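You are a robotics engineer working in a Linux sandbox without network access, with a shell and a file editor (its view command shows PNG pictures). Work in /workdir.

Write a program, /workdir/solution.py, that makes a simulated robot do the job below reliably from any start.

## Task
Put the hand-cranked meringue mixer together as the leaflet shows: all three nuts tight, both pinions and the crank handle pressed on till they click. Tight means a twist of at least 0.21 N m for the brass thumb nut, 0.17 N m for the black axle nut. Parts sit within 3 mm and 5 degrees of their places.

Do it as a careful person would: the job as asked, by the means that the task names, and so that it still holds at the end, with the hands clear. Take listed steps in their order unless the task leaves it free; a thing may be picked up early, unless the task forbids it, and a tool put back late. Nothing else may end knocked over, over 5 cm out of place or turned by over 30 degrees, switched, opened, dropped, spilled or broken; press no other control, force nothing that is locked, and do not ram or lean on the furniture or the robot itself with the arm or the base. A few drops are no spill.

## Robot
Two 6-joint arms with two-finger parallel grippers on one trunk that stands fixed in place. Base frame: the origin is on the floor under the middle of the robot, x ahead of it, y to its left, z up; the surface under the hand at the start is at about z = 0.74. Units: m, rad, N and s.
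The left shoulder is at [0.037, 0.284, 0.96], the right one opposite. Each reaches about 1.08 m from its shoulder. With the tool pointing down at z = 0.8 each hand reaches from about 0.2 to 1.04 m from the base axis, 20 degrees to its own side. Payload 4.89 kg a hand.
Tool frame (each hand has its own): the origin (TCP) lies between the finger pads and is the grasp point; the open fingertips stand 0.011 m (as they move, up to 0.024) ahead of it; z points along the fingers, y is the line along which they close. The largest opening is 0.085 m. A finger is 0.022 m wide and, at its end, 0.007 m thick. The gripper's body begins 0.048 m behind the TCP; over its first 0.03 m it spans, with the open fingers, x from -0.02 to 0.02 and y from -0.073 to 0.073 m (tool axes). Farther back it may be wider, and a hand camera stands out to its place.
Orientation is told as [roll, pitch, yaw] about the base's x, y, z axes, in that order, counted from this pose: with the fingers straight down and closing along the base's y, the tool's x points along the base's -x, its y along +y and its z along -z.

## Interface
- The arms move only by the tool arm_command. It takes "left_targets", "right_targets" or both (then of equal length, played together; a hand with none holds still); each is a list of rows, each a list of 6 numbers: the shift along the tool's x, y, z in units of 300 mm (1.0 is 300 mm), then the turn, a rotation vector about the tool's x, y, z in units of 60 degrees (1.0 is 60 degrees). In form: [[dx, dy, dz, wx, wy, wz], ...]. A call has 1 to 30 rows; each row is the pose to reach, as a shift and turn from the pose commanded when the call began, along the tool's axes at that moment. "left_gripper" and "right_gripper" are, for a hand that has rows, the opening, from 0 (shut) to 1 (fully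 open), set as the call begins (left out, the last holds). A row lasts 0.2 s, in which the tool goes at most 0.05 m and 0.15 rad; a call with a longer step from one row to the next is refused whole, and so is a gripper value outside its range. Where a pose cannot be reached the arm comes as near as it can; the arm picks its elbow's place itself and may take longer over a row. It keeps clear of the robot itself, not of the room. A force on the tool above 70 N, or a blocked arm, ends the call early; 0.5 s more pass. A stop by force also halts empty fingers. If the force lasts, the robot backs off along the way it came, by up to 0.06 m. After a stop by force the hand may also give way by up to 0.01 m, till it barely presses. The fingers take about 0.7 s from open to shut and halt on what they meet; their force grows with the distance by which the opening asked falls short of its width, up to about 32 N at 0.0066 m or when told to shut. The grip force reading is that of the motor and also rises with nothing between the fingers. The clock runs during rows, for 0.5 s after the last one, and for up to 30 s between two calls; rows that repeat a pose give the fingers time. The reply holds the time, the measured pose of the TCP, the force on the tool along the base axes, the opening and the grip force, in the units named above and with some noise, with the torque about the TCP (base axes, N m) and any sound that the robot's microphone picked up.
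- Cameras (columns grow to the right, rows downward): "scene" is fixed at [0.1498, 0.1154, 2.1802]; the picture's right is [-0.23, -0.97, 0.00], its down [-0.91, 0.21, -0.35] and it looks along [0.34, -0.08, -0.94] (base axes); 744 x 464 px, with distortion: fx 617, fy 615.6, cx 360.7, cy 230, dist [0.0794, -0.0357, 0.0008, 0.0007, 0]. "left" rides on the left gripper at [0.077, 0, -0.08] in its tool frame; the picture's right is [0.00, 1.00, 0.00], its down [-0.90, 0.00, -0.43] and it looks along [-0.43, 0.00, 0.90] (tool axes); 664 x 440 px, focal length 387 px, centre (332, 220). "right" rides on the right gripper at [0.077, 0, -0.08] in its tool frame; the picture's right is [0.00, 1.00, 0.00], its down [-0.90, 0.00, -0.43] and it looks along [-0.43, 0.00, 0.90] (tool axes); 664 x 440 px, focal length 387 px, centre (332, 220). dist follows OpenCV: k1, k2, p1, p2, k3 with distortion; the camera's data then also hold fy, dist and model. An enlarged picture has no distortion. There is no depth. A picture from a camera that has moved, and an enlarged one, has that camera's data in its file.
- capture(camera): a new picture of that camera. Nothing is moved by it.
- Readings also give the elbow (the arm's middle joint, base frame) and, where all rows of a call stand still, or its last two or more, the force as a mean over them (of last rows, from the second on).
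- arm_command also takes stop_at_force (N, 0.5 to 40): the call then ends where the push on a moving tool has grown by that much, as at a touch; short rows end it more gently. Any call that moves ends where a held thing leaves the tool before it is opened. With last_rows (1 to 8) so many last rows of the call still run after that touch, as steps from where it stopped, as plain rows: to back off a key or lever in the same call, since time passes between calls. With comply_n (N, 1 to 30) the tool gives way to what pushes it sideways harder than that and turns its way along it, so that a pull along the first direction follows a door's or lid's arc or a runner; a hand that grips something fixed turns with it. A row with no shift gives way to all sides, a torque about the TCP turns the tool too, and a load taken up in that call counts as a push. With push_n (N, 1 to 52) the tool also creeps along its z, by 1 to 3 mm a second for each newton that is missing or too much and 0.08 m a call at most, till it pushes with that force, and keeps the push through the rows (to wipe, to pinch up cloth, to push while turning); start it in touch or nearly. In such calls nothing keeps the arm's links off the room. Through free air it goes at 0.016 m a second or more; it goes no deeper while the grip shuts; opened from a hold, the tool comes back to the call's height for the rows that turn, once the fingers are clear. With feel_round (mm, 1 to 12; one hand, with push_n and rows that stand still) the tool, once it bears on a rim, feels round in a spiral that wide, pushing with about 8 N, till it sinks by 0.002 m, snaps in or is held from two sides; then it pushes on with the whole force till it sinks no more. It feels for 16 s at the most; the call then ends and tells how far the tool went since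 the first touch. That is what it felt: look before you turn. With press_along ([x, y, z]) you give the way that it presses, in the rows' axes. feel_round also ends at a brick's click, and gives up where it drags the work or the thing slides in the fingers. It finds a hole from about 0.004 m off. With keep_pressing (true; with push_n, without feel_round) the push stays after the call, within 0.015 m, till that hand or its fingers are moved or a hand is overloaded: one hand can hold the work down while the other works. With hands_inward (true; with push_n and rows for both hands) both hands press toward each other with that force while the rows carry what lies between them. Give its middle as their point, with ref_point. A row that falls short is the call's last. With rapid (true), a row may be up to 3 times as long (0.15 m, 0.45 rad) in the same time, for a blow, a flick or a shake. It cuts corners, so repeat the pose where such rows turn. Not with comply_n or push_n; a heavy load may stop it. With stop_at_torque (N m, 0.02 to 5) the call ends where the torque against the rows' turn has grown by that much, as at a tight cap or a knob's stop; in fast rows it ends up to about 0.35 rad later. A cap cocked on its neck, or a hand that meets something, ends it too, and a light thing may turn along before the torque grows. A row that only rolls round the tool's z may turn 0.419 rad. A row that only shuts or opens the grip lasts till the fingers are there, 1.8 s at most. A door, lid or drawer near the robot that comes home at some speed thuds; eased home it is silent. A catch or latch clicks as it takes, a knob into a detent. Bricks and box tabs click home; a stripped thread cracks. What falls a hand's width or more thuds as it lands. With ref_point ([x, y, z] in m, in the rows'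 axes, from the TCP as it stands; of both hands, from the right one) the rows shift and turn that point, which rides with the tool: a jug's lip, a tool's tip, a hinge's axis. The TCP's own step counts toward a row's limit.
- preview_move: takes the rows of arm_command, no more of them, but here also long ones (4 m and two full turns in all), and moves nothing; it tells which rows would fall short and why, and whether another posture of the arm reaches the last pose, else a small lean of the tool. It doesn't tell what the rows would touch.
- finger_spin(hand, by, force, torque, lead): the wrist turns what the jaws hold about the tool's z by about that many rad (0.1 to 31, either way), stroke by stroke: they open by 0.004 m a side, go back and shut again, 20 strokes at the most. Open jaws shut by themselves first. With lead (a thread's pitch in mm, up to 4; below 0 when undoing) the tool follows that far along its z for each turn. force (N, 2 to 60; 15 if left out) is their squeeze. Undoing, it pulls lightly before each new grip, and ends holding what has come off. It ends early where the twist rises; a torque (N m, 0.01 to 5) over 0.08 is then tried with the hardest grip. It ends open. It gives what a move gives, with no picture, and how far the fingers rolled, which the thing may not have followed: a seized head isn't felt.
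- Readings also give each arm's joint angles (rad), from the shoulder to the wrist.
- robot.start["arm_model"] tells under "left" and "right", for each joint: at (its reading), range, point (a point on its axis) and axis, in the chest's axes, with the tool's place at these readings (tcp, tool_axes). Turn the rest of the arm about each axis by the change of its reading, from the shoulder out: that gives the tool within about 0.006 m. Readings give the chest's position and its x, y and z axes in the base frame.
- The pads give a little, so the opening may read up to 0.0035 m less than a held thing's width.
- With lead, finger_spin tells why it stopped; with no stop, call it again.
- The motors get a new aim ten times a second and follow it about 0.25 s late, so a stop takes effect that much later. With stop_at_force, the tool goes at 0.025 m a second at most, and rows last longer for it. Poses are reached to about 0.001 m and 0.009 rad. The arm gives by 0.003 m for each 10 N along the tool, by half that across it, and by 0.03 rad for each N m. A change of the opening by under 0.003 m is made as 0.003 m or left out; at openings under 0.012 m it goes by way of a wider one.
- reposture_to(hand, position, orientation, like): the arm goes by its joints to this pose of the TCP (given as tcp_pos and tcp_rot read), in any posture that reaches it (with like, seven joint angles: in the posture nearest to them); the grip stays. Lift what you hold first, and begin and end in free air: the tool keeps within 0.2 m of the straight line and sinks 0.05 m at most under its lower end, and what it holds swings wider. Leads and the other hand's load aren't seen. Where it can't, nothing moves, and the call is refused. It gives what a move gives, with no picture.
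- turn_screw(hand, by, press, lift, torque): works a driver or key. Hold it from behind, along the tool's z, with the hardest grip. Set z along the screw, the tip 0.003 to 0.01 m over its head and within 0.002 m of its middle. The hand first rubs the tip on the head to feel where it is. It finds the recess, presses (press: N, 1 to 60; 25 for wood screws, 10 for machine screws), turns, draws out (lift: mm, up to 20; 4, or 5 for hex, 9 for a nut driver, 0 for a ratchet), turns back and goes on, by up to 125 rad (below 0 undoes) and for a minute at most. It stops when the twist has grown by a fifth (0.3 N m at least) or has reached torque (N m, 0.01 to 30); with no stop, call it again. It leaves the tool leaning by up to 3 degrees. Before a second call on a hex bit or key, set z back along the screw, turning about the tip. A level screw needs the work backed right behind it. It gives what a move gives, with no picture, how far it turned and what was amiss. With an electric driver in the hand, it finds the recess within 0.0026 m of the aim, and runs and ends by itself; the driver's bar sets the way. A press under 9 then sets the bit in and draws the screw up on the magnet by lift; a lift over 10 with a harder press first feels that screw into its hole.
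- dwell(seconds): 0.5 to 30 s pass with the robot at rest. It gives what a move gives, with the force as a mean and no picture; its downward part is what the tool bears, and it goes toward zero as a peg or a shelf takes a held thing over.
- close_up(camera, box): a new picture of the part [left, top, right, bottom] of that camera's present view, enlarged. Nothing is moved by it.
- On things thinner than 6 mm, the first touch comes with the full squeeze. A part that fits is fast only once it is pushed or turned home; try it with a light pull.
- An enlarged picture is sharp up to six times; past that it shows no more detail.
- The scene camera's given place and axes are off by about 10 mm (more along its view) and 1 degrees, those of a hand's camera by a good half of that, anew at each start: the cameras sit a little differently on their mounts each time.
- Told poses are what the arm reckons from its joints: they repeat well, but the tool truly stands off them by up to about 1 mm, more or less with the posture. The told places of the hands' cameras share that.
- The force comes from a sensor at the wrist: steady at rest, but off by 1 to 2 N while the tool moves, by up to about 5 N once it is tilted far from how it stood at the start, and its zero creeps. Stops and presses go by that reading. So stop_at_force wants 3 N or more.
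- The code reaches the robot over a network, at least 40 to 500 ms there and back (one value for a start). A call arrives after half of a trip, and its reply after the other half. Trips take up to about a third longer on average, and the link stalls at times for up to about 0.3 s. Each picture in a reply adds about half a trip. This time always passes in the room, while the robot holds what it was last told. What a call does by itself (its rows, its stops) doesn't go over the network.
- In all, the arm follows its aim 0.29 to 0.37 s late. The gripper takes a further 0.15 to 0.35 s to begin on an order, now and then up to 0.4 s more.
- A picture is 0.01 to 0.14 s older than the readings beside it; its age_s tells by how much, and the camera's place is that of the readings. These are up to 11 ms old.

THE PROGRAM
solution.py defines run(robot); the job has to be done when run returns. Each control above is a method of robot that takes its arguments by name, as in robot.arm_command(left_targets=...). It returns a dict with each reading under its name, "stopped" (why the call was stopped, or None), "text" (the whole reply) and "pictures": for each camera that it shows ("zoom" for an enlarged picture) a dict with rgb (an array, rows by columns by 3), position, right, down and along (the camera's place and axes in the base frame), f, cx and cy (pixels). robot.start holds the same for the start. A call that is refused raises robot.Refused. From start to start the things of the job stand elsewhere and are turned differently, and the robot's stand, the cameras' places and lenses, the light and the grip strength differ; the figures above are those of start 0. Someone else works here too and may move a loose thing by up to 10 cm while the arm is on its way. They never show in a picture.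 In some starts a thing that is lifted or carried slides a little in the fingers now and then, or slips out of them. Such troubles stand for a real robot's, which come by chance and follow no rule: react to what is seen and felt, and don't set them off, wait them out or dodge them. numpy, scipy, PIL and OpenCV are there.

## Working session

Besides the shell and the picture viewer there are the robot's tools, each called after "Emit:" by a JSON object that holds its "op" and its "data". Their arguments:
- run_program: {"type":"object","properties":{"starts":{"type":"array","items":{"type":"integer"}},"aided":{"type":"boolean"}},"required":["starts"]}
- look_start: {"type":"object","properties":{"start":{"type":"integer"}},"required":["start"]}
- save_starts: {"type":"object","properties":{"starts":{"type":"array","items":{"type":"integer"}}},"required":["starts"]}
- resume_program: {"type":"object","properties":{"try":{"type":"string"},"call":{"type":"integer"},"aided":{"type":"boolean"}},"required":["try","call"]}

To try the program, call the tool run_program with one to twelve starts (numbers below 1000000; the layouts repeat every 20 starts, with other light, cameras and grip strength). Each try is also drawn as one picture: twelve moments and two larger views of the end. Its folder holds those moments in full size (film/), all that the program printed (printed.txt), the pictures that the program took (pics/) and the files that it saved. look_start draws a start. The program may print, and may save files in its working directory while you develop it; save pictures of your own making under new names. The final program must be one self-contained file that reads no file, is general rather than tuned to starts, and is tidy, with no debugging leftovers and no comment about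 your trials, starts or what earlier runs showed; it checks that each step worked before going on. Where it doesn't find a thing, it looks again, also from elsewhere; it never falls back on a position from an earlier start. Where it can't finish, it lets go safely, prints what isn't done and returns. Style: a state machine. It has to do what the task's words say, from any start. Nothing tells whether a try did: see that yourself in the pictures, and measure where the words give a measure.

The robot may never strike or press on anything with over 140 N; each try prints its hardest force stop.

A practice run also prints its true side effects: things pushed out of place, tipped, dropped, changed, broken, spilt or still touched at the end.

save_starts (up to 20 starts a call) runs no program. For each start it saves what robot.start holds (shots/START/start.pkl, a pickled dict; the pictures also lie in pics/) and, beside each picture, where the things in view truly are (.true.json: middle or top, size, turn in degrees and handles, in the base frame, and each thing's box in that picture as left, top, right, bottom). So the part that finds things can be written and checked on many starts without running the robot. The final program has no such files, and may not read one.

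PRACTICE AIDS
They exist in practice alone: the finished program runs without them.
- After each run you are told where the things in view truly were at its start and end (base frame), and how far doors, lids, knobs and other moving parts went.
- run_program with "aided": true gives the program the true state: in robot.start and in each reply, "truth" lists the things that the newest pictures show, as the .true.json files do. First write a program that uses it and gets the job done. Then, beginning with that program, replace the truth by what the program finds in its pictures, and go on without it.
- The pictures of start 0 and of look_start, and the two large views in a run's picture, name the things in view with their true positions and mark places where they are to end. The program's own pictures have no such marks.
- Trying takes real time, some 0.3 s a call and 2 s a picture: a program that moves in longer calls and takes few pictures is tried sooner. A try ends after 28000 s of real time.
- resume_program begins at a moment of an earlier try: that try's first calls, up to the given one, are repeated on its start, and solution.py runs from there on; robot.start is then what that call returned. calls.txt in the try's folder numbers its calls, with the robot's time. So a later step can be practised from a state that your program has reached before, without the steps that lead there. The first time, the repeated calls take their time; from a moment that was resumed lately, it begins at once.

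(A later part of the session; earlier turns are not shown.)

```bash
cd /workdir && cat dev/s6_find.py dev/dbg.py dev/trace.py dev/t_w.py dev/st.py dev/ov.py dev/ed.py dev/build.sh
```

```text
# ---------------------------------------------------------------- finding things by their colour

ANY = (-9, 9)
# Log colours against the table's wood: brightness, red over green, green over blue, and redness beyond wood's.
COLOURS = {
    "teal": (ANY, (-9, -0.42), (-0.58, 9), ANY),
    "blue": (ANY, (-9, -0.35), (-9, -0.58), ANY),
    "red": (ANY, (0.36, 9), (-9, 0.15), ANY),
    "brass": (ANY, (-0.2, 0.2), (0.33, 9), ANY),
    "copper": (ANY, (0.07, 9), (-0.06, 9), ANY),
    "brown": ((-9, 0.1), (-0.05, 0.3), (-9, 0.15), (0.06, 9)),
    "black": ((-9, -0.3), (-0.38, -0.09), (-0.55, -0.12), ANY),
    "pale": ((-0.25, 9), (-0.36, -0.17), (-0.5, -0.24), ANY),
    "steel": (ANY, (-0.38, -0.1), (-0.55, -0.22), ANY),
    "wood": ((-0.6, 0.4), (-0.06, 0.06), (-0.1, 0.1), ANY),
    "pine": ((0.05, 9), (-0.23, -0.1), (-0.24, -0.07), ANY),
}
COLOUR_OF = {"stand": "teal", "bridge": "teal", "bowl": "copper", "ring": "black", "gear": "red", "beater": "pale",
             "handle": "brown", "thumb nut": "brass", "pinion": "blue", "cap nut": "black", "spacer": "pale",
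             "washer": "pale"}
CELL = 3 * MM
BOARD = 9 * MM


def tones(rgb):
    red, green, blue = np.moveaxis(np.log(cv2.GaussianBlur(rgb.astype(np.float32), (0, 0), 0.9) + 4), -1, 0)
    return np.stack([(red + green + blue) / 3, red - green, green - blue], -1)


def table_tone(views):
    """The commonest colour in pictures of the work place, which is the table's."""
    seen = np.concatenate([tones(view.rgb)[::4, ::4].reshape(-1, 3) for view in views])
    counts, us, vs = np.histogram2d(seen[:, 1], seen[:, 2], [np.arange(0.18, 0.7, 0.02), np.arange(0.2, 0.9, 0.02)])
    i, j = np.unravel_index(cv2.GaussianBlur(counts, (0, 0), 1).argmax(), counts.shape)
    return np.median(seen[(np.abs(seen[:, 1] - us[i]) < 0.07) & (np.abs(seen[:, 2] - vs[j]) < 0.09)], 0)


def sample(picture, pixels):
    """The picture's values at the pixels, zero outside it."""
    at = np.clip(pixels, -9, 9999).astype(np.float32)
    return cv2.remap(picture, at.reshape(-1, *at.shape[-2:]), None, cv2.INTER_LINEAR).reshape(at.shape[:-1])


class Sight:
    """A view sorted into colours; open marks where it shows the table top with none of the covers before it."""

    def __init__(self, view, table, covers=()):
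        self.view, self.masks = view, {}
        light, u, v = np.moveaxis(tones(view.rgb) - np.float32(table), -1, 0)
        self.tones = light, u, v, u - 0.7 * v
        grid = np.stack(np.meshgrid(*(np.arange(2, n, 4) for n in view.size)), -1)
        hidden = behind_fingers(view, view.camera.p + view.rays(grid).reshape(-1, 3)).reshape(grid.shape[:2])
        hidden = cv2.dilate(cv2.resize(hidden.astype(np.uint8), view.size.tolist()), np.ones((9, 9), np.uint8))
        self.free = 1 - hidden.astype(np.float32)
        self.open = np.zeros_like(self.free)
        top = cv2.erode(np.uint8(self.mask("wood") + self.mask("pine") > 0.5), np.ones((9, 9), np.uint8))
        if top.any():
            cv2.fillConvexPoly(self.open, cv2.convexHull(cv2.findNonZero(top)), 1)
        self.open *= self.free
        for cover in covers:
            ahead = cover.points[view.depth(cover.points) > 0.03]
            if len(ahead) > 2:
                cv2.fillConvexPoly(self.open, cv2.convexHull(view.project(ahead).astype(np.int32)), 0)

    def mask(self, colour):
        if colour not in self.masks:
            within = [np.clip(np.minimum(tone - low, high - tone) / 0.04 + 0.5, 0, 1)
                      for tone, (low, high) in zip(self.tones, COLOURS[colour])]
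            self.masks[colour] = np.prod(within, 0) * self.free
        return self.masks[colour]


@dataclass(eq=False)
class Thing:
    """Something in the work place; margin is how far it may be from where it is thought to be."""
    kind: str
    shape: Shape
    pose: Pose
    margin: float = 0.0

    @property
    def points(self):
        return self.pose(self.shape.skin)

    @property
    def heart(self):
        return self.pose(self.shape.heart)


def find_leaflet(points, table):
    """The leaflet as a tent: the slanted plane through most of the features above the table."""
    points = points[(points[:, 2] > table + 0.025) & (points[:, 2] < table + 0.4)]
    picks = points[np.random.default_rng(0).integers(len(points), size=(300, 3))]
    normals = unit(np.cross(picks[:, 1] - picks[:, 0], picks[:, 2] - picks[:, 0]))
    near = np.abs(normals @ points.T - np.sum(normals * picks[:, 0], 1)[:, None]) < 4 * MM
    sheet = points[near[np.argmax(near.sum(1) * (np.abs(np.abs(normals[:, 2]) - 0.5) < 0.4))]]
    normal = np.linalg.svd(sheet - sheet.mean(0), full_matrices=False)[2][2]
    back = level(heading(-normal * np.sign(normal[2])))
    across, run = np.cross(back, Z), abs(normal[2]) / norm(normal[:2])
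    left, right = np.percentile(sheet @ across, [0.3, 99.7]) + (-0.025, 0.025)
    height = np.percentile(sheet[:, 2], 99.9) + 0.03 - table
    foot = np.mean(sheet @ back - (sheet[:, 2] - table) * run)
    tent = np.array([(0, 0), (height * run + 0.03, 0), (height * run, height)]) / MM
    return Thing("leaflet", Shape(Prism(tent, 0, (right - left) / MM, spacing=8), spacing=8),
                 Pose(back * foot + across * left + Z * table, np.column_stack([back, Z, across])))


def level_grid(low, high, height, cell=CELL):
    plane = np.moveaxis(np.mgrid[low[0]:high[0]:cell, low[1]:high[1]:cell], 0, -1)
    return np.dstack([plane, np.full(plane.shape[:2], height)])


def plan_view(sights, colour, grid):
    """How much each point of a level grid looks like the colour, over all the views that see it."""
    total, weight = np.zeros(grid.shape[:2], np.float32), np.full(grid.shape[:2], 1.0, np.float32)
    for sight in sights:
        pixels, depth = sight.view.project(grid), np.maximum(sight.view.depth(grid), 0.1)
        trust = sample(sight.open, pixels) / depth ** 3
        total += sample(sight.mask(colour), pixels) * trust
        weight += trust
    return total / weight


def resting_turns(kind):
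    """The ways a thing may rest, as lists of rotations that put its colour at one height."""
    shape = SHAPES[kind]
    spins = np.arange(0, shape.period, 0.1) if kind in ("stand", "bridge") else [0]
    ways = [[turn(Z * spin) for spin in spins]]
    if kind in ("handle", "beater"):
        ways.append([turn(Z * spin) @ turn(Y * np.pi / 2) for spin in np.arange(16) * np.pi / 8])
    return ways


def footprint(points):
    """A filter that rewards colour under the points and faults it just around them."""
    half = int(np.abs(points[:, :2]).max() / CELL) + 6
    inside = np.zeros((2 * half + 1,) * 2, np.uint8)
    inside[tuple(np.round(points[:, :2] * 0.96 / CELL + half).astype(int).T)] = 1
    inside = cv2.morphologyEx(inside, cv2.MORPH_CLOSE, np.ones((3, 3), np.uint8))
    near, far = (cv2.dilate(inside, cv2.getStructuringElement(cv2.MORPH_ELLIPSE, (n, n))) for n in (3, 9))
    return np.float32(inside / inside.sum() - (far - near) / (far - near).sum())


def spot(kind, sights, ground, low, high):
    """Rough poses of whatever looks like this kind between two corners, best first, with their scores."""
    shape, found = SHAPES[kind], []
    bare = sum(plan_view(sights, colour, level_grid(low, high, ground)) for colour in ("wood", "pine", "teal", "copper"))
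    on_table = np.clip(cv2.blur(bare, (max(21, int(3.5 * shape.paint_reach / CELL)),) * 2) * 4 - 1, 0, 1)
    for turns in resting_turns(kind):
        height = ground - ((shape.corners - shape.heart) @ turns[0][2]).min()
        grid = level_grid(low, high, height)
        picture = plan_view(sights, COLOUR_OF[kind], grid)
        scores = np.array([cv2.filter2D(picture, -1, footprint((shape.paint - shape.heart) @ R.T),
                                        borderType=cv2.BORDER_CONSTANT) for R in turns])
        best = scores.max(0) * on_table
        for i, j in np.argwhere((best > 0.12) & (best >= cv2.dilate(best, np.ones((7, 7), np.uint8)))):
            R = turns[scores[:, i, j].argmax()]
            found.append((float(best[i, j]), Pose(grid[i, j] - R @ shape.heart, R)))
    kept = []
    for score, pose in sorted(found, key=lambda f: -f[0]):
        if all(norm((pose(shape.heart) - other(shape.heart))[:2]) > shape.paint_reach for _, other in kept):
            kept.append((score, pose))
    return kept


def directions(count):
    """Evenly spread directions, from straight up to straight down."""
    up = np.linspace(1, -1, count)
    return np.array([level(2.39996 * k) * np.sqrt(1 - z * z) + Z * z for k, z in enumerate(up)])


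def trial_poses(kind, guess, sights):
    """The few poses near a guess whose silhouettes match the part's colour best."""
    shape, heart = SHAPES[kind], guess(SHAPES[kind].heart)
    if shape.paint_reach < 0.04:
        turns = [swing(Z, axis) for axis in directions(120)]
    else:
        turns = [guess.R] + [turn(level(k * np.pi / 4) * tilt) @ guess.R for k in range(8) for tilt in (0.12, 0.24)]
    cell, half, slack = max(1.2 * MM, shape.paint_reach / 24), 30, 9
    shifts = np.mgrid[-6:7, -6:7, -6:7].reshape(3, -1).T * cell
    scores = np.zeros((len(turns), len(shifts)))
    for sight in sights:
        view = sight.view
        centre, zoom = view.project(heart), cell * view.f / max(view.depth(heart), 0.05)
        grid = np.moveaxis(np.mgrid[-half - slack:half + slack + 1, -half - slack:half + slack + 1], 0, -1)[..., ::-1]
        gain = cv2.blur(sight.mask(COLOUR_OF[kind]) - 0.4 * sight.free, (int(zoom) | 1,) * 2)
        patch = sample(gain, centre + grid * zoom)
        lookup = (view.project(heart + shifts)[None] - centre) / zoom + slack
        for k, R in enumerate(turns):
            cells = np.round((view.project(heart + (shape.paint - shape.heart) @ R.T) - centre) / zoom).astype(int)
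            figure = np.zeros((2 * half + 1,) * 2, np.float32)
            figure[tuple(np.clip(cells + half, 0, 2 * half).T[::-1])] = 1
            figure = cv2.blur(cv2.morphologyEx(figure, cv2.MORPH_CLOSE, np.ones((3, 3))), (3, 3)) ** 2
            scores[k] += sample(cv2.matchTemplate(patch, figure, cv2.TM_CCORR), lookup)[0]
    poses = []
    for k in np.argsort(-scores.max(1)):
        if all(angle_between(turns[k][:, 2], pose.axis) > (0.5 if len(turns) > 20 else 0.1) for pose in poses):
            poses.append(Pose(heart + shifts[scores[k].argmax()] - turns[k] @ shape.heart, turns[k]))
    return poses[:5]


def turned_to_pin(pose, sights):
    """The gear's pose, turned about its axis till the crank pin's top is on bare steel."""
    top = lift(circle(2 * MM, 8, (CRANK * MM, 0)), SHAPES["gear"].height)
    poses = [pose.spun(a) for a in np.arange(0, 2 * np.pi, 0.015)]
    points = np.array([p(top) for p in poses])
    steel = sum(sample(cv2.blur(s.mask("steel"), (5, 5)), s.view.project(points)) for s in sights).mean(1)
    return poses[int(np.argmax(steel))]


def best_spin(shape, pose, evidence, spans=(2, 1.2, 0.7), spring=None):
    """The best fit over the phases of a shape's teeth or lobes."""
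    spins = np.arange(3) * shape.period / 3 if 0 < shape.period < 1 else [0]
    return max((fit_shape(shape, start, evidence, spans, None if spring is None else (start, spring))
                for start in map(pose.spun, spins)), key=lambda fit: fit.support)


def with_colour(fit, kind, sights, evidence):
    """The fit, with the share of the part's visible paint that has the right colour."""
    paint = SHAPES[kind].paint
    points = fit.pose(paint[np.random.default_rng(0).integers(len(paint), size=500)])
    shares = np.concatenate([sample(sight.mask(COLOUR_OF[kind]), sight.view.project(points)[None])[0][seen]
                             for sight, seen in zip(sights, (e.visible(points) for e in evidence))])
    fit.colour = float(shares.mean()) if len(shares) else 0.0
    return fit


def refit(kind, pose, sight, screens, spring):
    """The pose of a thing that should be close to the given one, from a single view."""
    evidence = [Evidence(sight.view, None, screens)]
    return with_colour(best_spin(SHAPES[kind], pose, evidence, (3, 2, 1.2, 0.7), spring), kind, [sight], evidence)


def fit_in_hand(kind, pose, sight):
    """The pose of a part between the pads, where it may have slid or swivelled."""
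    shape, tool, evidence = SHAPES[kind], sight.view.tool, [Evidence(sight.view)]
    pads, closing = tool(Z * (fingertip(sight.view.opening) - 0.008)), tool.R[:, 1]

    def fitted(start):
        axes = np.column_stack([unit(np.cross(closing, start.axis)), closing, start.axis])
        spin = 0.03 if kind == "bridge" else 0.2
        spring = stiffness((0.003, 0.0015, 0.003), (0.04, 0.12, spin), axes, pads - start.p)
        return with_colour(best_spin(shape, start, evidence, (3, 2, 1.2, 0.7), spring), kind, [sight], evidence)

    best = fitted(pose)
    if best.support < 0.7:
        for swivel, drop in itertools.product((0, -0.2, 0.2, -0.45, 0.45), (0, 0.005)):
            R = turn(closing * swivel)
            best = max(best, fitted(Pose(pads + R @ (pose.p - pads) - Z * drop, R @ pose.R)), key=lambda fit: fit.merit)
    if kind.endswith("nut"):
        body = shape.solids[0]
        flipped = fitted(best.pose @ Pose(Z * (body.low + body.high), turn(X * np.pi)))
        best = flipped if flipped.support > best.support + 0.08 else best
    return best


def bore_merit(pose, sights):
    """For the blind nut: whether a dark bore shows where this pose has its underside face a camera."""
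    merit = 0.0
    for sight in sights:
        if unit(pose.p - sight.view.camera.p) @ pose.axis > 0.5:
            rings = np.array([pose(lift(circle(radius * MM, 12), 0)) for radius in (2, 7.5)])
            bore, face = np.median(sample(sight.tones[0], sight.view.project(rings)), 1)
            merit += 6 * np.clip(face - bore - 0.2, -0.2, 0.3)
    return merit


def identify(kind, guess, sights, screens=(), polish=2):
    """The pose of a part near a rough guess, however it lies."""
    shape = SHAPES[kind]
    coloured = [Evidence(s.view, s.mask(COLOUR_OF[kind]), screens) for s in sights]
    plain = [Evidence(s.view, None, screens) for s in sights]

    def refined(pose):
        pose = fit_shape(shape, pose, coloured, (6, 4, 3) if shape.paint_reach > 0.04 else (3, 2)).pose
        return best_spin(shape, turned_to_pin(pose, sights) if kind == "gear" else pose, plain)

    def merit(fit):
        return fit.merit + (bore_merit(fit.pose, sights) if kind == "cap nut" else 0)

    best = max(map(refined, [guess] + trial_poses(kind, guess, sights)), key=merit)
    for _ in range(polish):
        if 0.5 < best.support < 0.85:
            heart = best.pose(shape.heart)
            turns = [turn(level(k * np.pi / 3) * 0.25) @ best.pose.R for k in range(6)]
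            best = max([best] + [refined(Pose(heart - R @ shape.heart, R)) for R in turns], key=merit)
    if kind.endswith("nut"):
        body = shape.solids[0]
        flipped = best_spin(shape, best.pose @ Pose(Z * (body.low + body.high), turn(X * np.pi)), plain)
        best = max(best, flipped, key=merit)
    return with_colour(best, kind, sights, plain)


def recognise(kind, guess, sights, screens=(), polish=2):
    """The fit of this kind near the guess, or None where the other of spacer and washer fits better."""
    fit = identify(kind, guess, sights, screens, polish)
    rival = {"spacer": "washer", "washer": "spacer"}.get(kind)
    if fit.likely and rival:
        start = Pose(fit.pose(SHAPES[kind].heart) - SHAPES[rival].heart)
        if identify(rival, start, sights, screens, 0).merit > fit.merit:
            return None
    return fit


def best_sights(sights, points, count):
    """The views that show most of the points, and from nearest."""
    def worth(sight):
        return np.sum(sample(sight.open, sight.view.project(points)[None]) / sight.view.depth(points).clip(0.1) ** 2)
    return sorted(sights, key=worth, reverse=True)[:count]

import pickle, time
np.set_printoptions(precision=4, suppress=True, linewidth=200)
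def dump(name, obj):
    pickle.dump(obj, open(name + '.pkl', 'wb'))
def brief(h, r=None, tag=''):
    r = r or h.readings
    extra = [l for l in r["text"].split("\n") if not l.startswith(("left_", "right_", "chest", "clock", "left joints", "right joints", "stops so", "stopped in"))]
    print(f"{tag} t={h.readings['clock']} p={h.pose.p} rot={h.read('tcp_rot')} F={h.force} T={h.read('ft_torque')} o={h.opening} g={h.read('gripper_force')} stop={(r["stopped"] or "")[:110]} {extra}")
_LOG = []
def print(*a):
    if not _LOG: _LOG.append(open('log.txt', 'w'))
    _LOG[0].write(' '.join(str(x) for x in a) + '\n'); _LOG[0].flush()


# ======================================================= dev trace
import builtins, os, traceback
_N = [0]
def _f(v): return np.round(np.asarray(v) * 1000, 1).tolist()
def _overlay(tag, view, kind, pose, screens=()):
    _N[0] += 1
    im = np.clip(view.rgb * 1.3, 0, 255).astype(np.uint8).copy()
    e = Evidence(view, None, screens).edges(SHAPES[kind], pose)
    for q, o in zip(view.project(pose(e[0])), e[3]):
        cv2.circle(im, (int(round(q[0] * 16)), int(round(q[1] * 16))), 18, (0, 255, 0) if o else (255, 0, 255), -1, cv2.LINE_AA, 4)
    name = f'o{_N[0]:03d}_{tag}_{kind.replace(" ", "")}'
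    cv2.imwrite(name + '.jpg', im[::-1, ::-1, ::-1], [cv2.IMWRITE_JPEG_QUALITY, 80])
    return name
def _pk(view): return dict(rgb=cv2.imencode('.png', view.rgb)[1], f=view.f, centre=view.centre, tool=(view.tool.p, view.tool.R), mount=(view.mount.p, view.mount.R), opening=view.opening)
def _ts(things): return [(t.kind, t.pose.p, t.pose.R) for t in things]
def _delta(kind, a, b): return f'd={_f(b(SHAPES[kind].heart) - a(SHAPES[kind].heart))} r={np.degrees(rotvec(b.R @ a.R.T)).round(1).tolist()}'
_JOB = []
_refit = refit
def refit(kind, pose, sight, screens, spring):
    fit = _refit(kind, pose, sight, screens, spring)
    n = _overlay('ref', sight.view, kind, fit.pose, screens)
    dump(n, dict(kind=kind, pose=(pose.p, pose.R), fit=(fit.pose.p, fit.pose.R), views=[_pk(sight.view)], screens=_ts(screens), spring=spring, tone=_JOB[0].hand.tone))
    print(f'    {n} s={fit.support:.2f} c={fit.colour:.2f} n={fit.count} {_delta(kind, pose, fit.pose)}')
    return fit
_inhand = fit_in_hand
def fit_in_hand(kind, pose, sight):
    fit = _inhand(kind, pose, sight); t = sight.view.tool.inv
    n = _overlay('hand', sight.view, kind, fit.pose)
    dump(n, dict(kind=kind, pose=(pose.p, pose.R), fit=(fit.pose.p, fit.pose.R), views=[_pk(sight.view)], screens=[], tone=_JOB[0].hand.tone))
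    print(f'    {n} s={fit.support:.2f} c={fit.colour:.2f} n={fit.count} {_delta(kind, t @ pose, t @ fit.pose)} heart={_f((t @ fit.pose)(SHAPES[kind].heart))} pitch={np.degrees(pitch_of(t @ fit.pose)):.1f} o={sight.view.opening}')
    return fit
_recognise = recognise
def recognise(kind, guess, sights, screens=(), polish=2):
    fit = _recognise(kind, guess, sights, screens, polish)
    if polish == 2:
        n = [_overlay('find', s.view, kind, fit.pose if fit else guess, screens) for s in sights][0]
        dump(n, dict(kind=kind, pose=(guess.p, guess.R), fit=fit and (fit.pose.p, fit.pose.R), views=[_pk(s.view) for s in sights], screens=_ts(screens), tone=_JOB[0].hand.tone))
        print(f'    {n} ' + (f's={fit.support:.2f} c={fit.colour:.2f} n={fit.count} at={_f(fit.pose(SHAPES[kind].middle))} tilt={np.degrees(angle_between(fit.pose.axis, Z)):.0f} {_delta(kind, guess, fit.pose).split(" r=")[0]}' if fit else 'None'))
    return fit
_call = Hand.call
_CALLS = [0]
def _traced_call(self, control, **a):
    _CALLS[0] += 1
    r = _call(self, control, **a)
    extra = [l for l in r['text'].split('\n') if l.startswith(('heard', 'fingers rolled', 'strokes', 'felt', 'feel'))]
    opts = {k: v for k, v in a.items() if k in ('stop_at_force', 'push_n', 'feel_round')}
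    if r.get('stopped') or extra or 'push_n' in a or a.get('stop_at_force', 7) != 7:
        print(f"    #{_CALLS[0]} {control} {opts} p={_f(self.pose.p)} F={self.read('contact_force').tolist()} o={self.opening} {(r.get('stopped') or '')[:70]} {extra or ''}" + (f" load={_f(self.carried.pose.p - _JOB[0].seat_pose(_JOB[0].step.rest).p)}" if self.load and _JOB[0].bench.mixer else ''))
        if 'feel_round' in a: print('      ', [l for l in r['text'].split('\n') if not l.startswith(('left', 'right', 'chest', 'clock'))])
    return r
Hand.call = _traced_call
_TROUBLES = []
def _wrap(name):
    inner = getattr(Job, name)
    def outer(self):
        _JOB[:] = [self]; t0 = time.process_time()
        print(f"[{self.hand.readings['clock']:.0f}s #{_CALLS[0]}] {name.upper()} {STEPS[min(self.done, 13)].kind} ({self.done}) {self.hand.name}")
        if name == 'find':
            dump(f'state{_CALLS[0]:04d}', _state(self))
        try:
            out = inner(self)
        except Exception as t:
            print('  !!', type(t).__name__, t if isinstance(t, Trouble) else traceback.format_exc()); _TROUBLES.append(f'{self.done}:{name}: {str(t)[:60]}'); raise
        if name == 'survey':
            print('    table', round(self.bench.table, 4), self.bench.area.round(2).tolist(), [_f(h.told_mount.p - CAMERA_ON_TOOL.p) for h in self.hands], 'stand', _f(self.bench.mixer[0].pose.p), round(np.degrees(heading(self.bench.mixer[0].pose.R[:, 0])), 1), [(t.kind, _f(t.heart)[:2]) for t in self.bench.loose])
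        if name == 'find' and out is State.PICK:
            g = self.grasp; print(f'    grasp {self.hand.name} pitch={np.degrees(g.style[0]):.0f} lean={np.degrees(angle_between(g.tool.axis, -Z)):.0f} yaw={np.degrees(heading(np.cross(g.tool.R[:, 1], Z))):.0f} h={_f(g.style[1:3])} o={g.opening} cpu={time.process_time() - t0:.0f}')
        return out
    setattr(Job, name, outer)
def _state(J):
    B = J.bench; L = B.leaflet
    return dict(done=J.done, hand=J.hand.name, table=B.table, bare=B.bare, leaflet=(L.shape.solids[0].loop, L.shape.height, L.pose.p, L.pose.R),
                groups={g: [(t.kind, t.pose.p, t.pose.R, t.margin) for t in getattr(B, g)] for g in ('fittings', 'mixer', 'loose')},
                hands=[(h.mount.p, h.mount.R, h.bias, h.tone) for h in J.hands], told=[h.told_mount.p for h in J.hands], area=B.area)
def _restore(J, d):
    B = J.bench; J.done, J.surveys, B.table, B.bare = d['done'], 1, d['table'], d['bare']
    loop, h, p, R = d['leaflet']; B.leaflet = Thing('leaflet', Shape(Prism(loop / MM, 0, h / MM, spacing=8), spacing=8), Pose(p, R))
    for g, L in d['groups'].items(): setattr(B, g, [Thing(k, SHAPES[k], Pose(p, R), m) for k, p, R, m in L])
    for hand, (p, R, bias, tone) in zip(J.hands, d['hands']):
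        hand.mount, hand.bias, hand.tone = Pose(p, R), bias, tone
        if hand.name == d['hand']: J.hand = hand
    for hand, p in zip(J.hands, d.get('told', [])): hand.told_mount = Pose(p, CAMERA_ON_TOOL.R)
    B.area = d.get('area', B.area)
for _s in State:
    if _s is not State.END: _wrap(_s.name.lower())
def run(robot):
    t0 = time.time(); J = Job(robot)
    try:
        J.run()
    except Exception:
        builtins.print(traceback.format_exc()[-900:])
    builtins.print(f'done {J.done}/14 real {time.time() - t0:.0f}s cpu {time.process_time():.0f}s', _TROUBLES[:8], len(_TROUBLES))

import builtins
def run(robot):
    rd=dict(robot.start)
    if 'pictures' not in rd or 'right' not in rd.get('pictures',{}):
        robot.start['pictures']={n:robot.capture(camera=n)['pictures'][n] for n in ('left','right')}
    if 'arm_model' not in robot.start: robot.start['arm_model']=pickle.load(open('/workdir/shots/10/start.pkl','rb'))['arm_model']
    h=Hand(robot,'right',rd)
    def snap(tag):
        v=h.look(h.pose(Z*0.022),0.025); cv2.imwrite(f'o{tag}.jpg',v.rgb[::-1,::-1,::-1])
        builtins.print(tag,h.read('tcp_pos'),h.read('tcp_rot'),h.opening,h.read('contact_force'),h.read('gripper_force'))
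    snap('001_a'); h.grip(0); snap('002_b'); h.grip(0.036); snap('003_c')
from col import *
import time
src=open('/workdir/dev/trace.py').read()
exec(src[src.index('def _restore'):src.index('for _s in State')])
class Fake:
    class Refused(Exception): pass
def job(run,n):
    d=glob.glob(f'/workdir/runs/{run}')[-1]; s=int(d.split('start')[1])%20
    r=Fake(); r.start=pickle.load(open(f'/workdir/shots/{s}/start.pkl','rb')); J=Job(r); _restore(J,pickle.load(open(f'{d}/state{n:04d}.pkl','rb')))
    for h in J.hands: put(h,parking(h))
    return J
def put(h,p,o=None):
    h.readings[h.name+'_tcp_pos']=p.p-h.bias; h.readings[h.name+'_tcp_rot']=Rotation.from_matrix(p.R@TOOL_DOWN).as_euler('xyz')
    if o is not None: h.readings[h.name+'_opening']=o
def shot(run,n):
    d=pickle.load(open(glob.glob(f'/workdir/runs/{run}/o{n:03d}_*.pkl')[-1],'rb')); V=[]
    for v in d['views']:
        w=View.__new__(View); w.tool=Pose(*v['tool']); w.mount=Pose(*v['mount']); w.rgb=cv2.imdecode(v['rgb'],1); w.opening=v['opening']; w.f=v['f']; w.centre=v['centre']; w.size=np.array(w.rgb.shape[1::-1]); V.append(Sight(w,d['tone']))
    d['S']=V; d['pose']=Pose(*d['pose']); d['fit']=d['fit'] and Pose(*d['fit']); d['screens']=[Thing(k,SHAPES[k],Pose(p,R)) for k,p,R in d['screens']]
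    return d
import sys,glob,cv2,numpy as np
fs=[]
for a in sys.argv[1:]:
    r,ns=a.split(':'); d=glob.glob(f'/workdir/runs/{r}')[-1]
    for n in ns.split(','): fs+=glob.glob(f'{d}/o{int(n):03d}_*.jpg') if n.isdigit() else glob.glob(f'{d}/{n}')
ims=[]
for f in fs:
    im=cv2.imread(f); im=cv2.resize(im,(498,330),interpolation=cv2.INTER_AREA); cv2.putText(im,f.split('/runs/')[1][4:-4],(4,16),0,.5,(0,255,255),1); ims.append(im)
c=3 if len(ims)>4 or len(ims)==3 else 2
while len(ims)%c: ims.append(np.zeros_like(ims[0]))
cv2.imwrite('/workdir/v/a.png',np.vstack([np.hstack(ims[i:i+c]) for i in range(0,len(ims),c)]))
def sub(f,a,b,n=1):
    s=open(f).read(); assert s.count(a)>=1,(f,a[:60]); assert n==0 or s.count(a)==n,(f,a[:60],s.count(a)); open(f,'w').write(s.replace(a,b))
def between(f,a,b,new):
    s=open(f).read(); i=s.index(a); j=s.index(b,i+1); open(f,'w').write(s[:i]+new+s[j:])
#!/bin/bash
# build.sh [extra files...]: sections + extras -> solution.py
cd /workdir; cat dev/s[0-9]_*.py "$@" > solution.py; cat dev/s[0-9]_*.py > dev/lib.py; python3 -m py_compile solution.py
```

```bash
cd /workdir && ls runs | tail -20; grep -n -A70 "FIND beater (6)" runs/013_start49/log.txt | cut -c1-220 | head -110
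```

```text
009_start32
009_start33
009_start34
009_start35
009_start36
009_start37
010_start28
010_start31
010_start39
010_start50
011_start50
012_start28
012_start39
012_start50
013_start40
013_start42
013_start45
013_start47
013_start49
013_start55
108:[746s #205] FIND beater (6) right
109-    o047_find_beater s=0.70 c=0.72 n=471 at=[782.0, -45.1, 758.9] tilt=84 d=[-0.2, 0.2, -0.7]
110-    grasp right pitch=63 lean=25 yaw=-97 h=[98.0, 5.2] o=0.022 cpu=7
111-[755s #210] PICK beater (6) right
112-    o049_ref_beater s=0.68 c=0.20 n=161 d=[-0.5, 0.2, -0.1] r=[-0.1, 0.0, -0.3]
113-  !! Trouble the beater has moved
114-[772s #214] RECOVER beater (6) right
115-Trying again: the beater has moved.
116:[774s #215] FIND beater (6) right
117-    o050_find_beater s=0.68 c=0.72 n=471 at=[782.0, -45.2, 758.8] tilt=84 d=[-0.0, -0.0, -0.2]
118-    grasp right pitch=63 lean=25 yaw=-97 h=[98.0, 5.2] o=0.022 cpu=7
119-[783s #220] PICK beater (6) right
120-    o052_ref_beater s=0.70 c=0.21 n=159 d=[-0.3, 0.1, 0.1] r=[0.0, 0.0, -0.3]
121-  !! Trouble the beater has moved
122-[800s #224] RECOVER beater (6) right
123-Trying again: the beater has moved.
124:[802s #225] FIND beater (6) right
125-    o053_find_beater s=0.63 c=0.73 n=470 at=[782.1, -45.2, 759.0] tilt=84 d=[-0.0, -0.0, 0.0]
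126-    grasp right pitch=63 lean=26 yaw=-97 h=[98.0, 5.2] o=0.022 cpu=7
127-[811s #230] PICK beater (6) right
128-    o055_ref_beater s=0.68 c=0.22 n=158 d=[-0.5, 0.3, 0.2] r=[0.3, 0.0, -0.4]
129-  !! Trouble the beater has moved
130-[828s #234] RECOVER beater (6) right
131-Trying again: the beater has moved.
132:[830s #235] FIND beater (6) right
133-    o056_find_beater s=0.69 c=0.72 n=471 at=[781.9, -45.2, 758.9] tilt=84 d=[-0.1, -0.0, 0.1]
134-    grasp right pitch=63 lean=25 yaw=-97 h=[98.0, 5.2] o=0.022 cpu=7
135-[839s #240] PICK beater (6) right
136-    o058_ref_beater s=0.68 c=0.22 n=160 d=[-0.1, 0.3, -0.1] r=[0.0, 0.0, -0.2]
137-  !! Trouble the beater has moved
138-[856s #244] RECOVER beater (6) right
139-Trying again: the beater has moved.
140:[858s #245] FIND beater (6) right
141-    o059_find_beater s=0.58 c=0.73 n=470 at=[781.9, -45.1, 759.3] tilt=84 d=[-0.1, 0.2, 0.3]
142-    grasp right pitch=63 lean=26 yaw=-97 h=[98.0, 5.2] o=0.022 cpu=7
143-[866s #250] PICK beater (6) right
144-    o061_ref_beater s=0.71 c=0.24 n=161 d=[-0.2, 0.3, -0.2] r=[0.1, 0.0, -0.4]
145-  !! Trouble the beater has moved
146-[884s #254] RECOVER beater (6) right
147-Trying again: the beater has moved.
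148:[886s #255] FIND beater (6) right
149-    o062_find_beater s=0.72 c=0.73 n=470 at=[781.9, -45.1, 759.0] tilt=84 d=[0.0, -0.0, -0.1]
150-    grasp right pitch=63 lean=25 yaw=-97 h=[98.0, 5.2] o=0.022 cpu=6
151-[894s #260] PICK beater (6) right
152-    o064_ref_beater s=0.68 c=0.23 n=157 d=[-0.2, 0.1, -0.3] r=[-0.0, 0.0, -0.1]
153-  !! Trouble the beater has moved
154-[911s #264] RECOVER beater (6) right
155-Trying again: the beater has moved.
156:[913s #265] FIND beater (6) right
157-    o065_find_beater s=0.69 c=0.72 n=470 at=[782.0, -45.3, 759.2] tilt=84 d=[0.1, -0.2, -0.0]
158-    grasp right pitch=63 lean=25 yaw=-97 h=[98.0, 5.2] o=0.022 cpu=5
159-[922s #270] PICK beater (6) right
160-    o067_ref_beater s=0.68 c=0.21 n=159 d=[-0.3, 0.5, -0.2] r=[0.3, 0.0, -0.3]
161-  !! Trouble the beater has moved
162-[937s #274] RECOVER beater (6) right
163-Trying again: the beater has moved.
164:[939s #275] FIND beater (6) right
165-    o068_find_beater s=0.67 c=0.74 n=471 at=[782.0, -45.2, 758.7] tilt=84 d=[-0.0, 0.1, -0.6]
166-    grasp right pitch=63 lean=25 yaw=-97 h=[98.0, 5.2] o=0.022 cpu=5
167-[948s #280] PICK beater (6) right
168-    o070_ref_beater s=0.67 c=0.20 n=157 d=[-0.3, 0.2, 0.3] r=[0.2, 0.0, -0.3]
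169-  !! Trouble the beater has moved
170-[964s #284] RECOVER beater (6) right
171-Trying again: the beater has moved.
172:[966s #285] FIND beater (6) right
173-    o071_find_beater s=0.68 c=0.72 n=470 at=[781.9, -45.1, 759.0] tilt=84 d=[-0.1, 0.0, 0.2]
174-    grasp right pitch=63 lean=26 yaw=-97 h=[98.0, 5.2] o=0.016 cpu=6
175-[974s #290] PICK beater (6) right
176-    o073_ref_beater s=0.68 c=0.18 n=143 d=[-0.1, -0.1, 0.3] r=[0.3, -0.0, -0.2]
177-  !! Trouble the beater has moved
178-[990s #294] RECOVER beater (6) right
179-Trying again: the beater has moved.
180:[993s #295] FIND beater (6) right
181-    o074_find_beater s=0.70 c=0.73 n=472 at=[782.0, -45.0, 758.9] tilt=84 d=[0.1, 0.1, 0.2]
182-    grasp right pitch=63 lean=25 yaw=-97 h=[98.0, 5.2] o=0.022 cpu=6
183-[1001s #300] PICK beater (6) right
184-    o076_ref_beater s=0.70 c=0.22 n=161 d=[-0.2, 0.1, -0.1] r=[-0.2, 0.0, -0.2]
185-  !! Trouble the beater has moved
186-[1018s #304] RECOVER beater (6) right
187-Trying again: the beater has moved.
188:[1020s #305] FIND beater (6) right
189-    o077_find_beater s=0.67 c=0.73 n=470 at=[782.0, -45.1, 759.0] tilt=84 d=[-0.0, -0.1, -0.2]
190-    grasp left pitch=54 lean=33 yaw=-97 h=[98.0, 5.2] o=0.022 cpu=7
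191-[1040s #311] PICK beater (6) left
192-    o079_ref_beater s=0.71 c=0.45 n=155 d=[1.0, -0.6, 0.3] r=[0.4, -0.0, -0.2]
193-    #317 arm_command {'stop_at_force': 5} p=[785.0, 12.7, 780.5] F=[1.6, -0.3, 0.8] o=0.0204  
194-    o080_hand_beater s=0.84 c=0.18 n=45 d=[-0.1, -0.0, -0.2] r=[0.1, 1.2, 0.0] heart=[-17.7, -0.1, 32.1] pitch=52.9 o=0.008
195-[1057s #320] CARRY beater (6) left
196-    o081_hand_beater s=0.70 c=0.69 n=43 d=[-0.8, -0.1, 0.1] r=[0.0, 0.4, -0.0] heart=[-18.4, -0.2, 32.5] pitch=53.7 o=0.008
197-    o082_ref_bridge s=0.00 c=0.00 n=1 d=[0.0, 0.0, 0.0] r=[0.0, 0.0, 0.0]
198-  !! Lost the bridge is not where it was
199-[1066s #324] RECOVER beater (6) left
200-Trying again: the bridge is not where it was.
201-[1069s #325] SURVEY beater (6) left
202-    table 0.7407 [[0.2, -0.72], [1.03, 0.76]] [[-0.1, 0.0, -0.4], [-0.3, 0.4, -0.2]] stand [610.9, 39.0, 740.7] -1.7 [('gear', [602.4, -349.2]), ('handle', [759.9, -311.9]), ('pinion', [640.3, -120.6]), ('pinion', [7
203-[1162s #362] CARRY beater (6) left
204-    o083_hand_beater s=0.73 c=0.68 n=45 d=[-0.3, -0.1, 0.2] r=[-0.0, 1.6, -0.1] heart=[-17.9, -0.1, 32.6] pitch=52.5 o=0.008
205-    o084_ref_bridge s=0.00 c=1.00 n=1 d=[0.0, 0.0, 0.0] r=[0.0, 0.0, 0.0]
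206-  !! Lost the bridge is not where it was
207-[1171s #366] RECOVER beater (6) left
208-Trying again: the bridge is not where it was.
209-[1174s #367] SURVEY beater (6) left
210-    table 0.7395 [[0.2, -0.72], [1.03, 0.76]] [[-0.1, 0.0, -0.4], [-0.3, 0.4, -0.2]] stand [610.4, 39.3, 739.5] -1.4 [('gear', [602.3, -349.0]), ('handle', [759.9, -311.7]), ('pinion', [640.7, -120.9]), ('pinion', [7
211-[1277s #408] CARRY beater (6) left
212-    o085_hand_beater s=0.65 c=0.70 n=45 d=[0.5, -0.1, -0.7] r=[0.1, 1.9, 0.0] heart=[-17.1, -0.2, 31.7] pitch=52.2 o=0.008
213-    o086_ref_bridge s=0.00 c=0.50 n=1 d=[0.0, 0.0, 0.0] r=[0.0, 0.0, 0.0]
214-  !! Lost the bridge is not where it was
215-[1286s #412] GIVE_UP beater (6) left
216-Giving up: the bridge is not where it was.
217-Not done: beater, pinion, pinion, spacer, gear, washer, cap nut, handle.
```

```bash
cd /workdir && grep -n -A40 "FIND beater (6)" runs/013_start42/log.txt | cut -c1-220 | head -60; cat v/truth.txt | grep -i beater | head -60
```

```text
110:[810s #210] FIND beater (6) right
111-    o049_find_beater s=0.66 c=0.79 n=492 at=[516.2, -343.8, 759.1] tilt=84 d=[0.1, -0.1, -0.2]
112-    grasp right pitch=63 lean=25 yaw=-4 h=[98.0, 5.2] o=0.022 cpu=6
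113-[820s #215] PICK beater (6) right
114-    o051_ref_beater s=0.66 c=0.86 n=160 d=[0.5, 0.2, -0.3] r=[-0.0, 0.1, -0.2]
115-    #221 arm_command {'stop_at_force': 5} p=[462.3, -333.9, 781.4] F=[-0.9, 0.7, -0.9] o=0.0219  
116-    o052_hand_beater s=0.66 c=0.55 n=55 d=[-0.6, 0.6, 0.7] r=[-0.5, 0.7, 0.0] heart=[-19.9, 0.9, 29.4] pitch=62.5 o=0.008
117-[845s #224] CARRY beater (6) right
118-    o053_hand_beater s=0.61 c=0.58 n=56 d=[-0.5, 0.5, 0.5] r=[-0.5, 0.7, -0.0] heart=[-19.8, 0.9, 29.2] pitch=62.6 o=0.008
119-    o054_ref_bridge s=0.00 c=0.71 n=1 d=[0.0, 0.0, 0.0] r=[0.0, 0.0, 0.0]
120-  !! Lost the bridge is not where it was
121-[857s #228] RECOVER beater (6) right
122-Trying again: the bridge is not where it was.
123-[860s #229] SURVEY beater (6) right
124-    table 0.7397 [[0.2, -0.79], [1.08, 0.62]] [[-0.2, 0.1, 0.1], [-0.1, 0.1, 0.6]] stand [655.2, -120.0, 739.7] -0.2 [('gear', [579.5, -498.9]), ('handle', [838.1, -531.7]), ('pinion', [837.0, -240.7]), ('pinion', [7
125-[977s #270] CARRY beater (6) right
126-    o055_hand_beater s=0.63 c=0.62 n=55 d=[-0.3, 0.5, 0.8] r=[-0.3, 1.6, -0.1] heart=[-19.6, 0.9, 29.4] pitch=61.7 o=0.008
127-    o056_ref_bridge s=0.00 c=0.98 n=1 d=[0.0, 0.0, 0.0] r=[0.0, 0.0, 0.0]
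128-  !! Lost the bridge is not where it was
129-[987s #274] RECOVER beater (6) right
130-Trying again: the bridge is not where it was.
131-[991s #275] SURVEY beater (6) right
132-    table 0.7395 [[0.2, -0.79], [1.08, 0.62]] [[-0.2, 0.1, 0.1], [-0.1, 0.1, 0.6]] stand [655.6, -119.9, 739.5] -0.2 [('gear', [578.8, -497.8]), ('handle', [833.6, -532.1]), ('pinion', [836.8, -240.4]), ('pinion', [7
133-[1099s #314] CARRY beater (6) right
134-    o057_hand_beater s=0.65 c=0.53 n=61 d=[-1.5, 0.5, 5.7] r=[-0.6, 10.4, 0.1] heart=[-20.9, 0.9, 34.4] pitch=52.8 o=0.008
135-    o058_ref_bridge s=0.00 c=0.62 n=1 d=[0.0, 0.0, 0.0] r=[0.0, 0.0, 0.0]
136-  !! Lost the bridge is not where it was
137-[1109s #318] RECOVER beater (6) right
138-Trying again: the bridge is not where it was.
139-[1113s #319] SURVEY beater (6) right
140-    table 0.74 [[0.2, -0.79], [1.08, 0.62]] [[-0.2, 0.1, 0.1], [-0.1, 0.1, 0.6]] stand [655.3, -119.7, 740.0] -0.5 [('gear', [579.3, -498.0]), ('handle', [838.7, -532.3]), ('pinion', [708.3, -413.4]), ('pinion', [836
141-[1219s #356] CARRY beater (6) right
142-    o059_hand_beater s=0.63 c=0.61 n=56 d=[-3.6, -0.0, 3.3] r=[0.1, -1.0, -0.0] heart=[-24.4, 0.8, 37.7] pitch=53.9 o=0.008
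143-    o060_ref_bridge s=0.00 c=0.51 n=1 d=[0.0, 0.0, 0.0] r=[0.0, 0.0, 0.0]
144-  !! Lost the bridge is not where it was
145-[1229s #360] RECOVER beater (6) right
146-Trying again: the bridge is not where it was.
147-[1233s #361] SURVEY beater (6) right
148-    table 0.7394 [[0.2, -0.79], [1.08, 0.62]] [[-0.2, 0.1, 0.1], [-0.1, 0.1, 0.6]] stand [655.0, -119.9, 739.4] -0.3 [('gear', [579.1, -498.0]), ('handle', [838.0, -531.2]), ('pinion', [836.8, -240.7]), ('pinion', [7
149-[1348s #403] CARRY beater (6) right
150-    o061_hand_beater s=0.67 c=0.56 n=57 d=[-2.3, -0.1, 4.3] r=[0.3, 1.5, 0.0] heart=[-26.8, 0.7, 42.0] pitch=52.3 o=0.008
  beater stand [0.611, 0.022, 0.801] y -87 t 0 [0.74, 0.862] [0.21, 0.125, 0.122]
  beater stand [0.616, -0.068, 0.801] y -88 t 0 [0.74, 0.862] [0.21, 0.125, 0.122]
  beater stand [0.655, -0.12, 0.801] y -90 t 0 [0.74, 0.862] [0.21, 0.125, 0.122]
  beater stand [0.565, -0.021, 0.801] y -91 t 0 [0.74, 0.862] 
  beater stand [0.557, -0.015, 0.801] y -89 t 0 [0.74, 0.862] 
  beater stand [0.632, -0.014, 0.801] y -86 t 0 [0.74, 0.862] 
  beater stand [0.569, 0.077, 0.801] y -93 t 0 [0.74, 0.862] 
  beater stand [0.605, -0.02, 0.801] y -90 t 0 [0.74, 0.862] 
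  beater stand [0.563, -0.025, 0.801] y -90 t 0 [0.74, 0.862] 
  beater stand [0.611, 0.039, 0.801] y -92 t 0 [0.74, 0.862] 
  beater stand [0.555, -0.12, 0.801] y -90 t 0 [0.74, 0.862] 
  beater stand [0.573, -0.009, 0.801] y -94 t 0 [0.74, 0.862] 
  beater stand [0.559, -0.021, 0.801] y -88 t 0 [0.74, 0.862] 
  beater stand [0.659, -0.06, 0.801] y -94 t 0 [0.74, 0.862] 
  beater stand [0.578, -0.019, 0.801] y -98 t 0 [0.74, 0.862] 
  beater stand [0.607, -0.063, 0.801] y -92 t 0 [0.74, 0.862] 
  beater stand [0.605, 0.03, 0.801] y -90 t 0 [0.74, 0.862] 
  beater stand [0.558, 0.094, 0.801] y -89 t 0 [0.74, 0.862] 
  beater stand [0.605, -0.02, 0.801] y -90 t 0 [0.74, 0.862] 
  beater stand [0.611, 0.028, 0.801] y -92 t 0 [0.74, 0.862] 
```

```bash
cd /workdir && python3 dev/ov.py 013_start42:49,51,52,53,54 013_start49:81,82,47,49 && ls runs/013_start49 | head -8; ls runs/013_start49/film
```

```text
calls.txt
film
film.png
log.txt
o001_find_ring.jpg
o001_find_ring.pkl
o002_find_ring.jpg
o003_ref_ring.jpg
00_0s.png
01_24s.png
02_68s.png
03_122s.png
04_162s.png
05_210s.png
06_280s.png
07_471s.png
08_658s.png
09_819s.png
10_1069s.png
11_1309s.png
```

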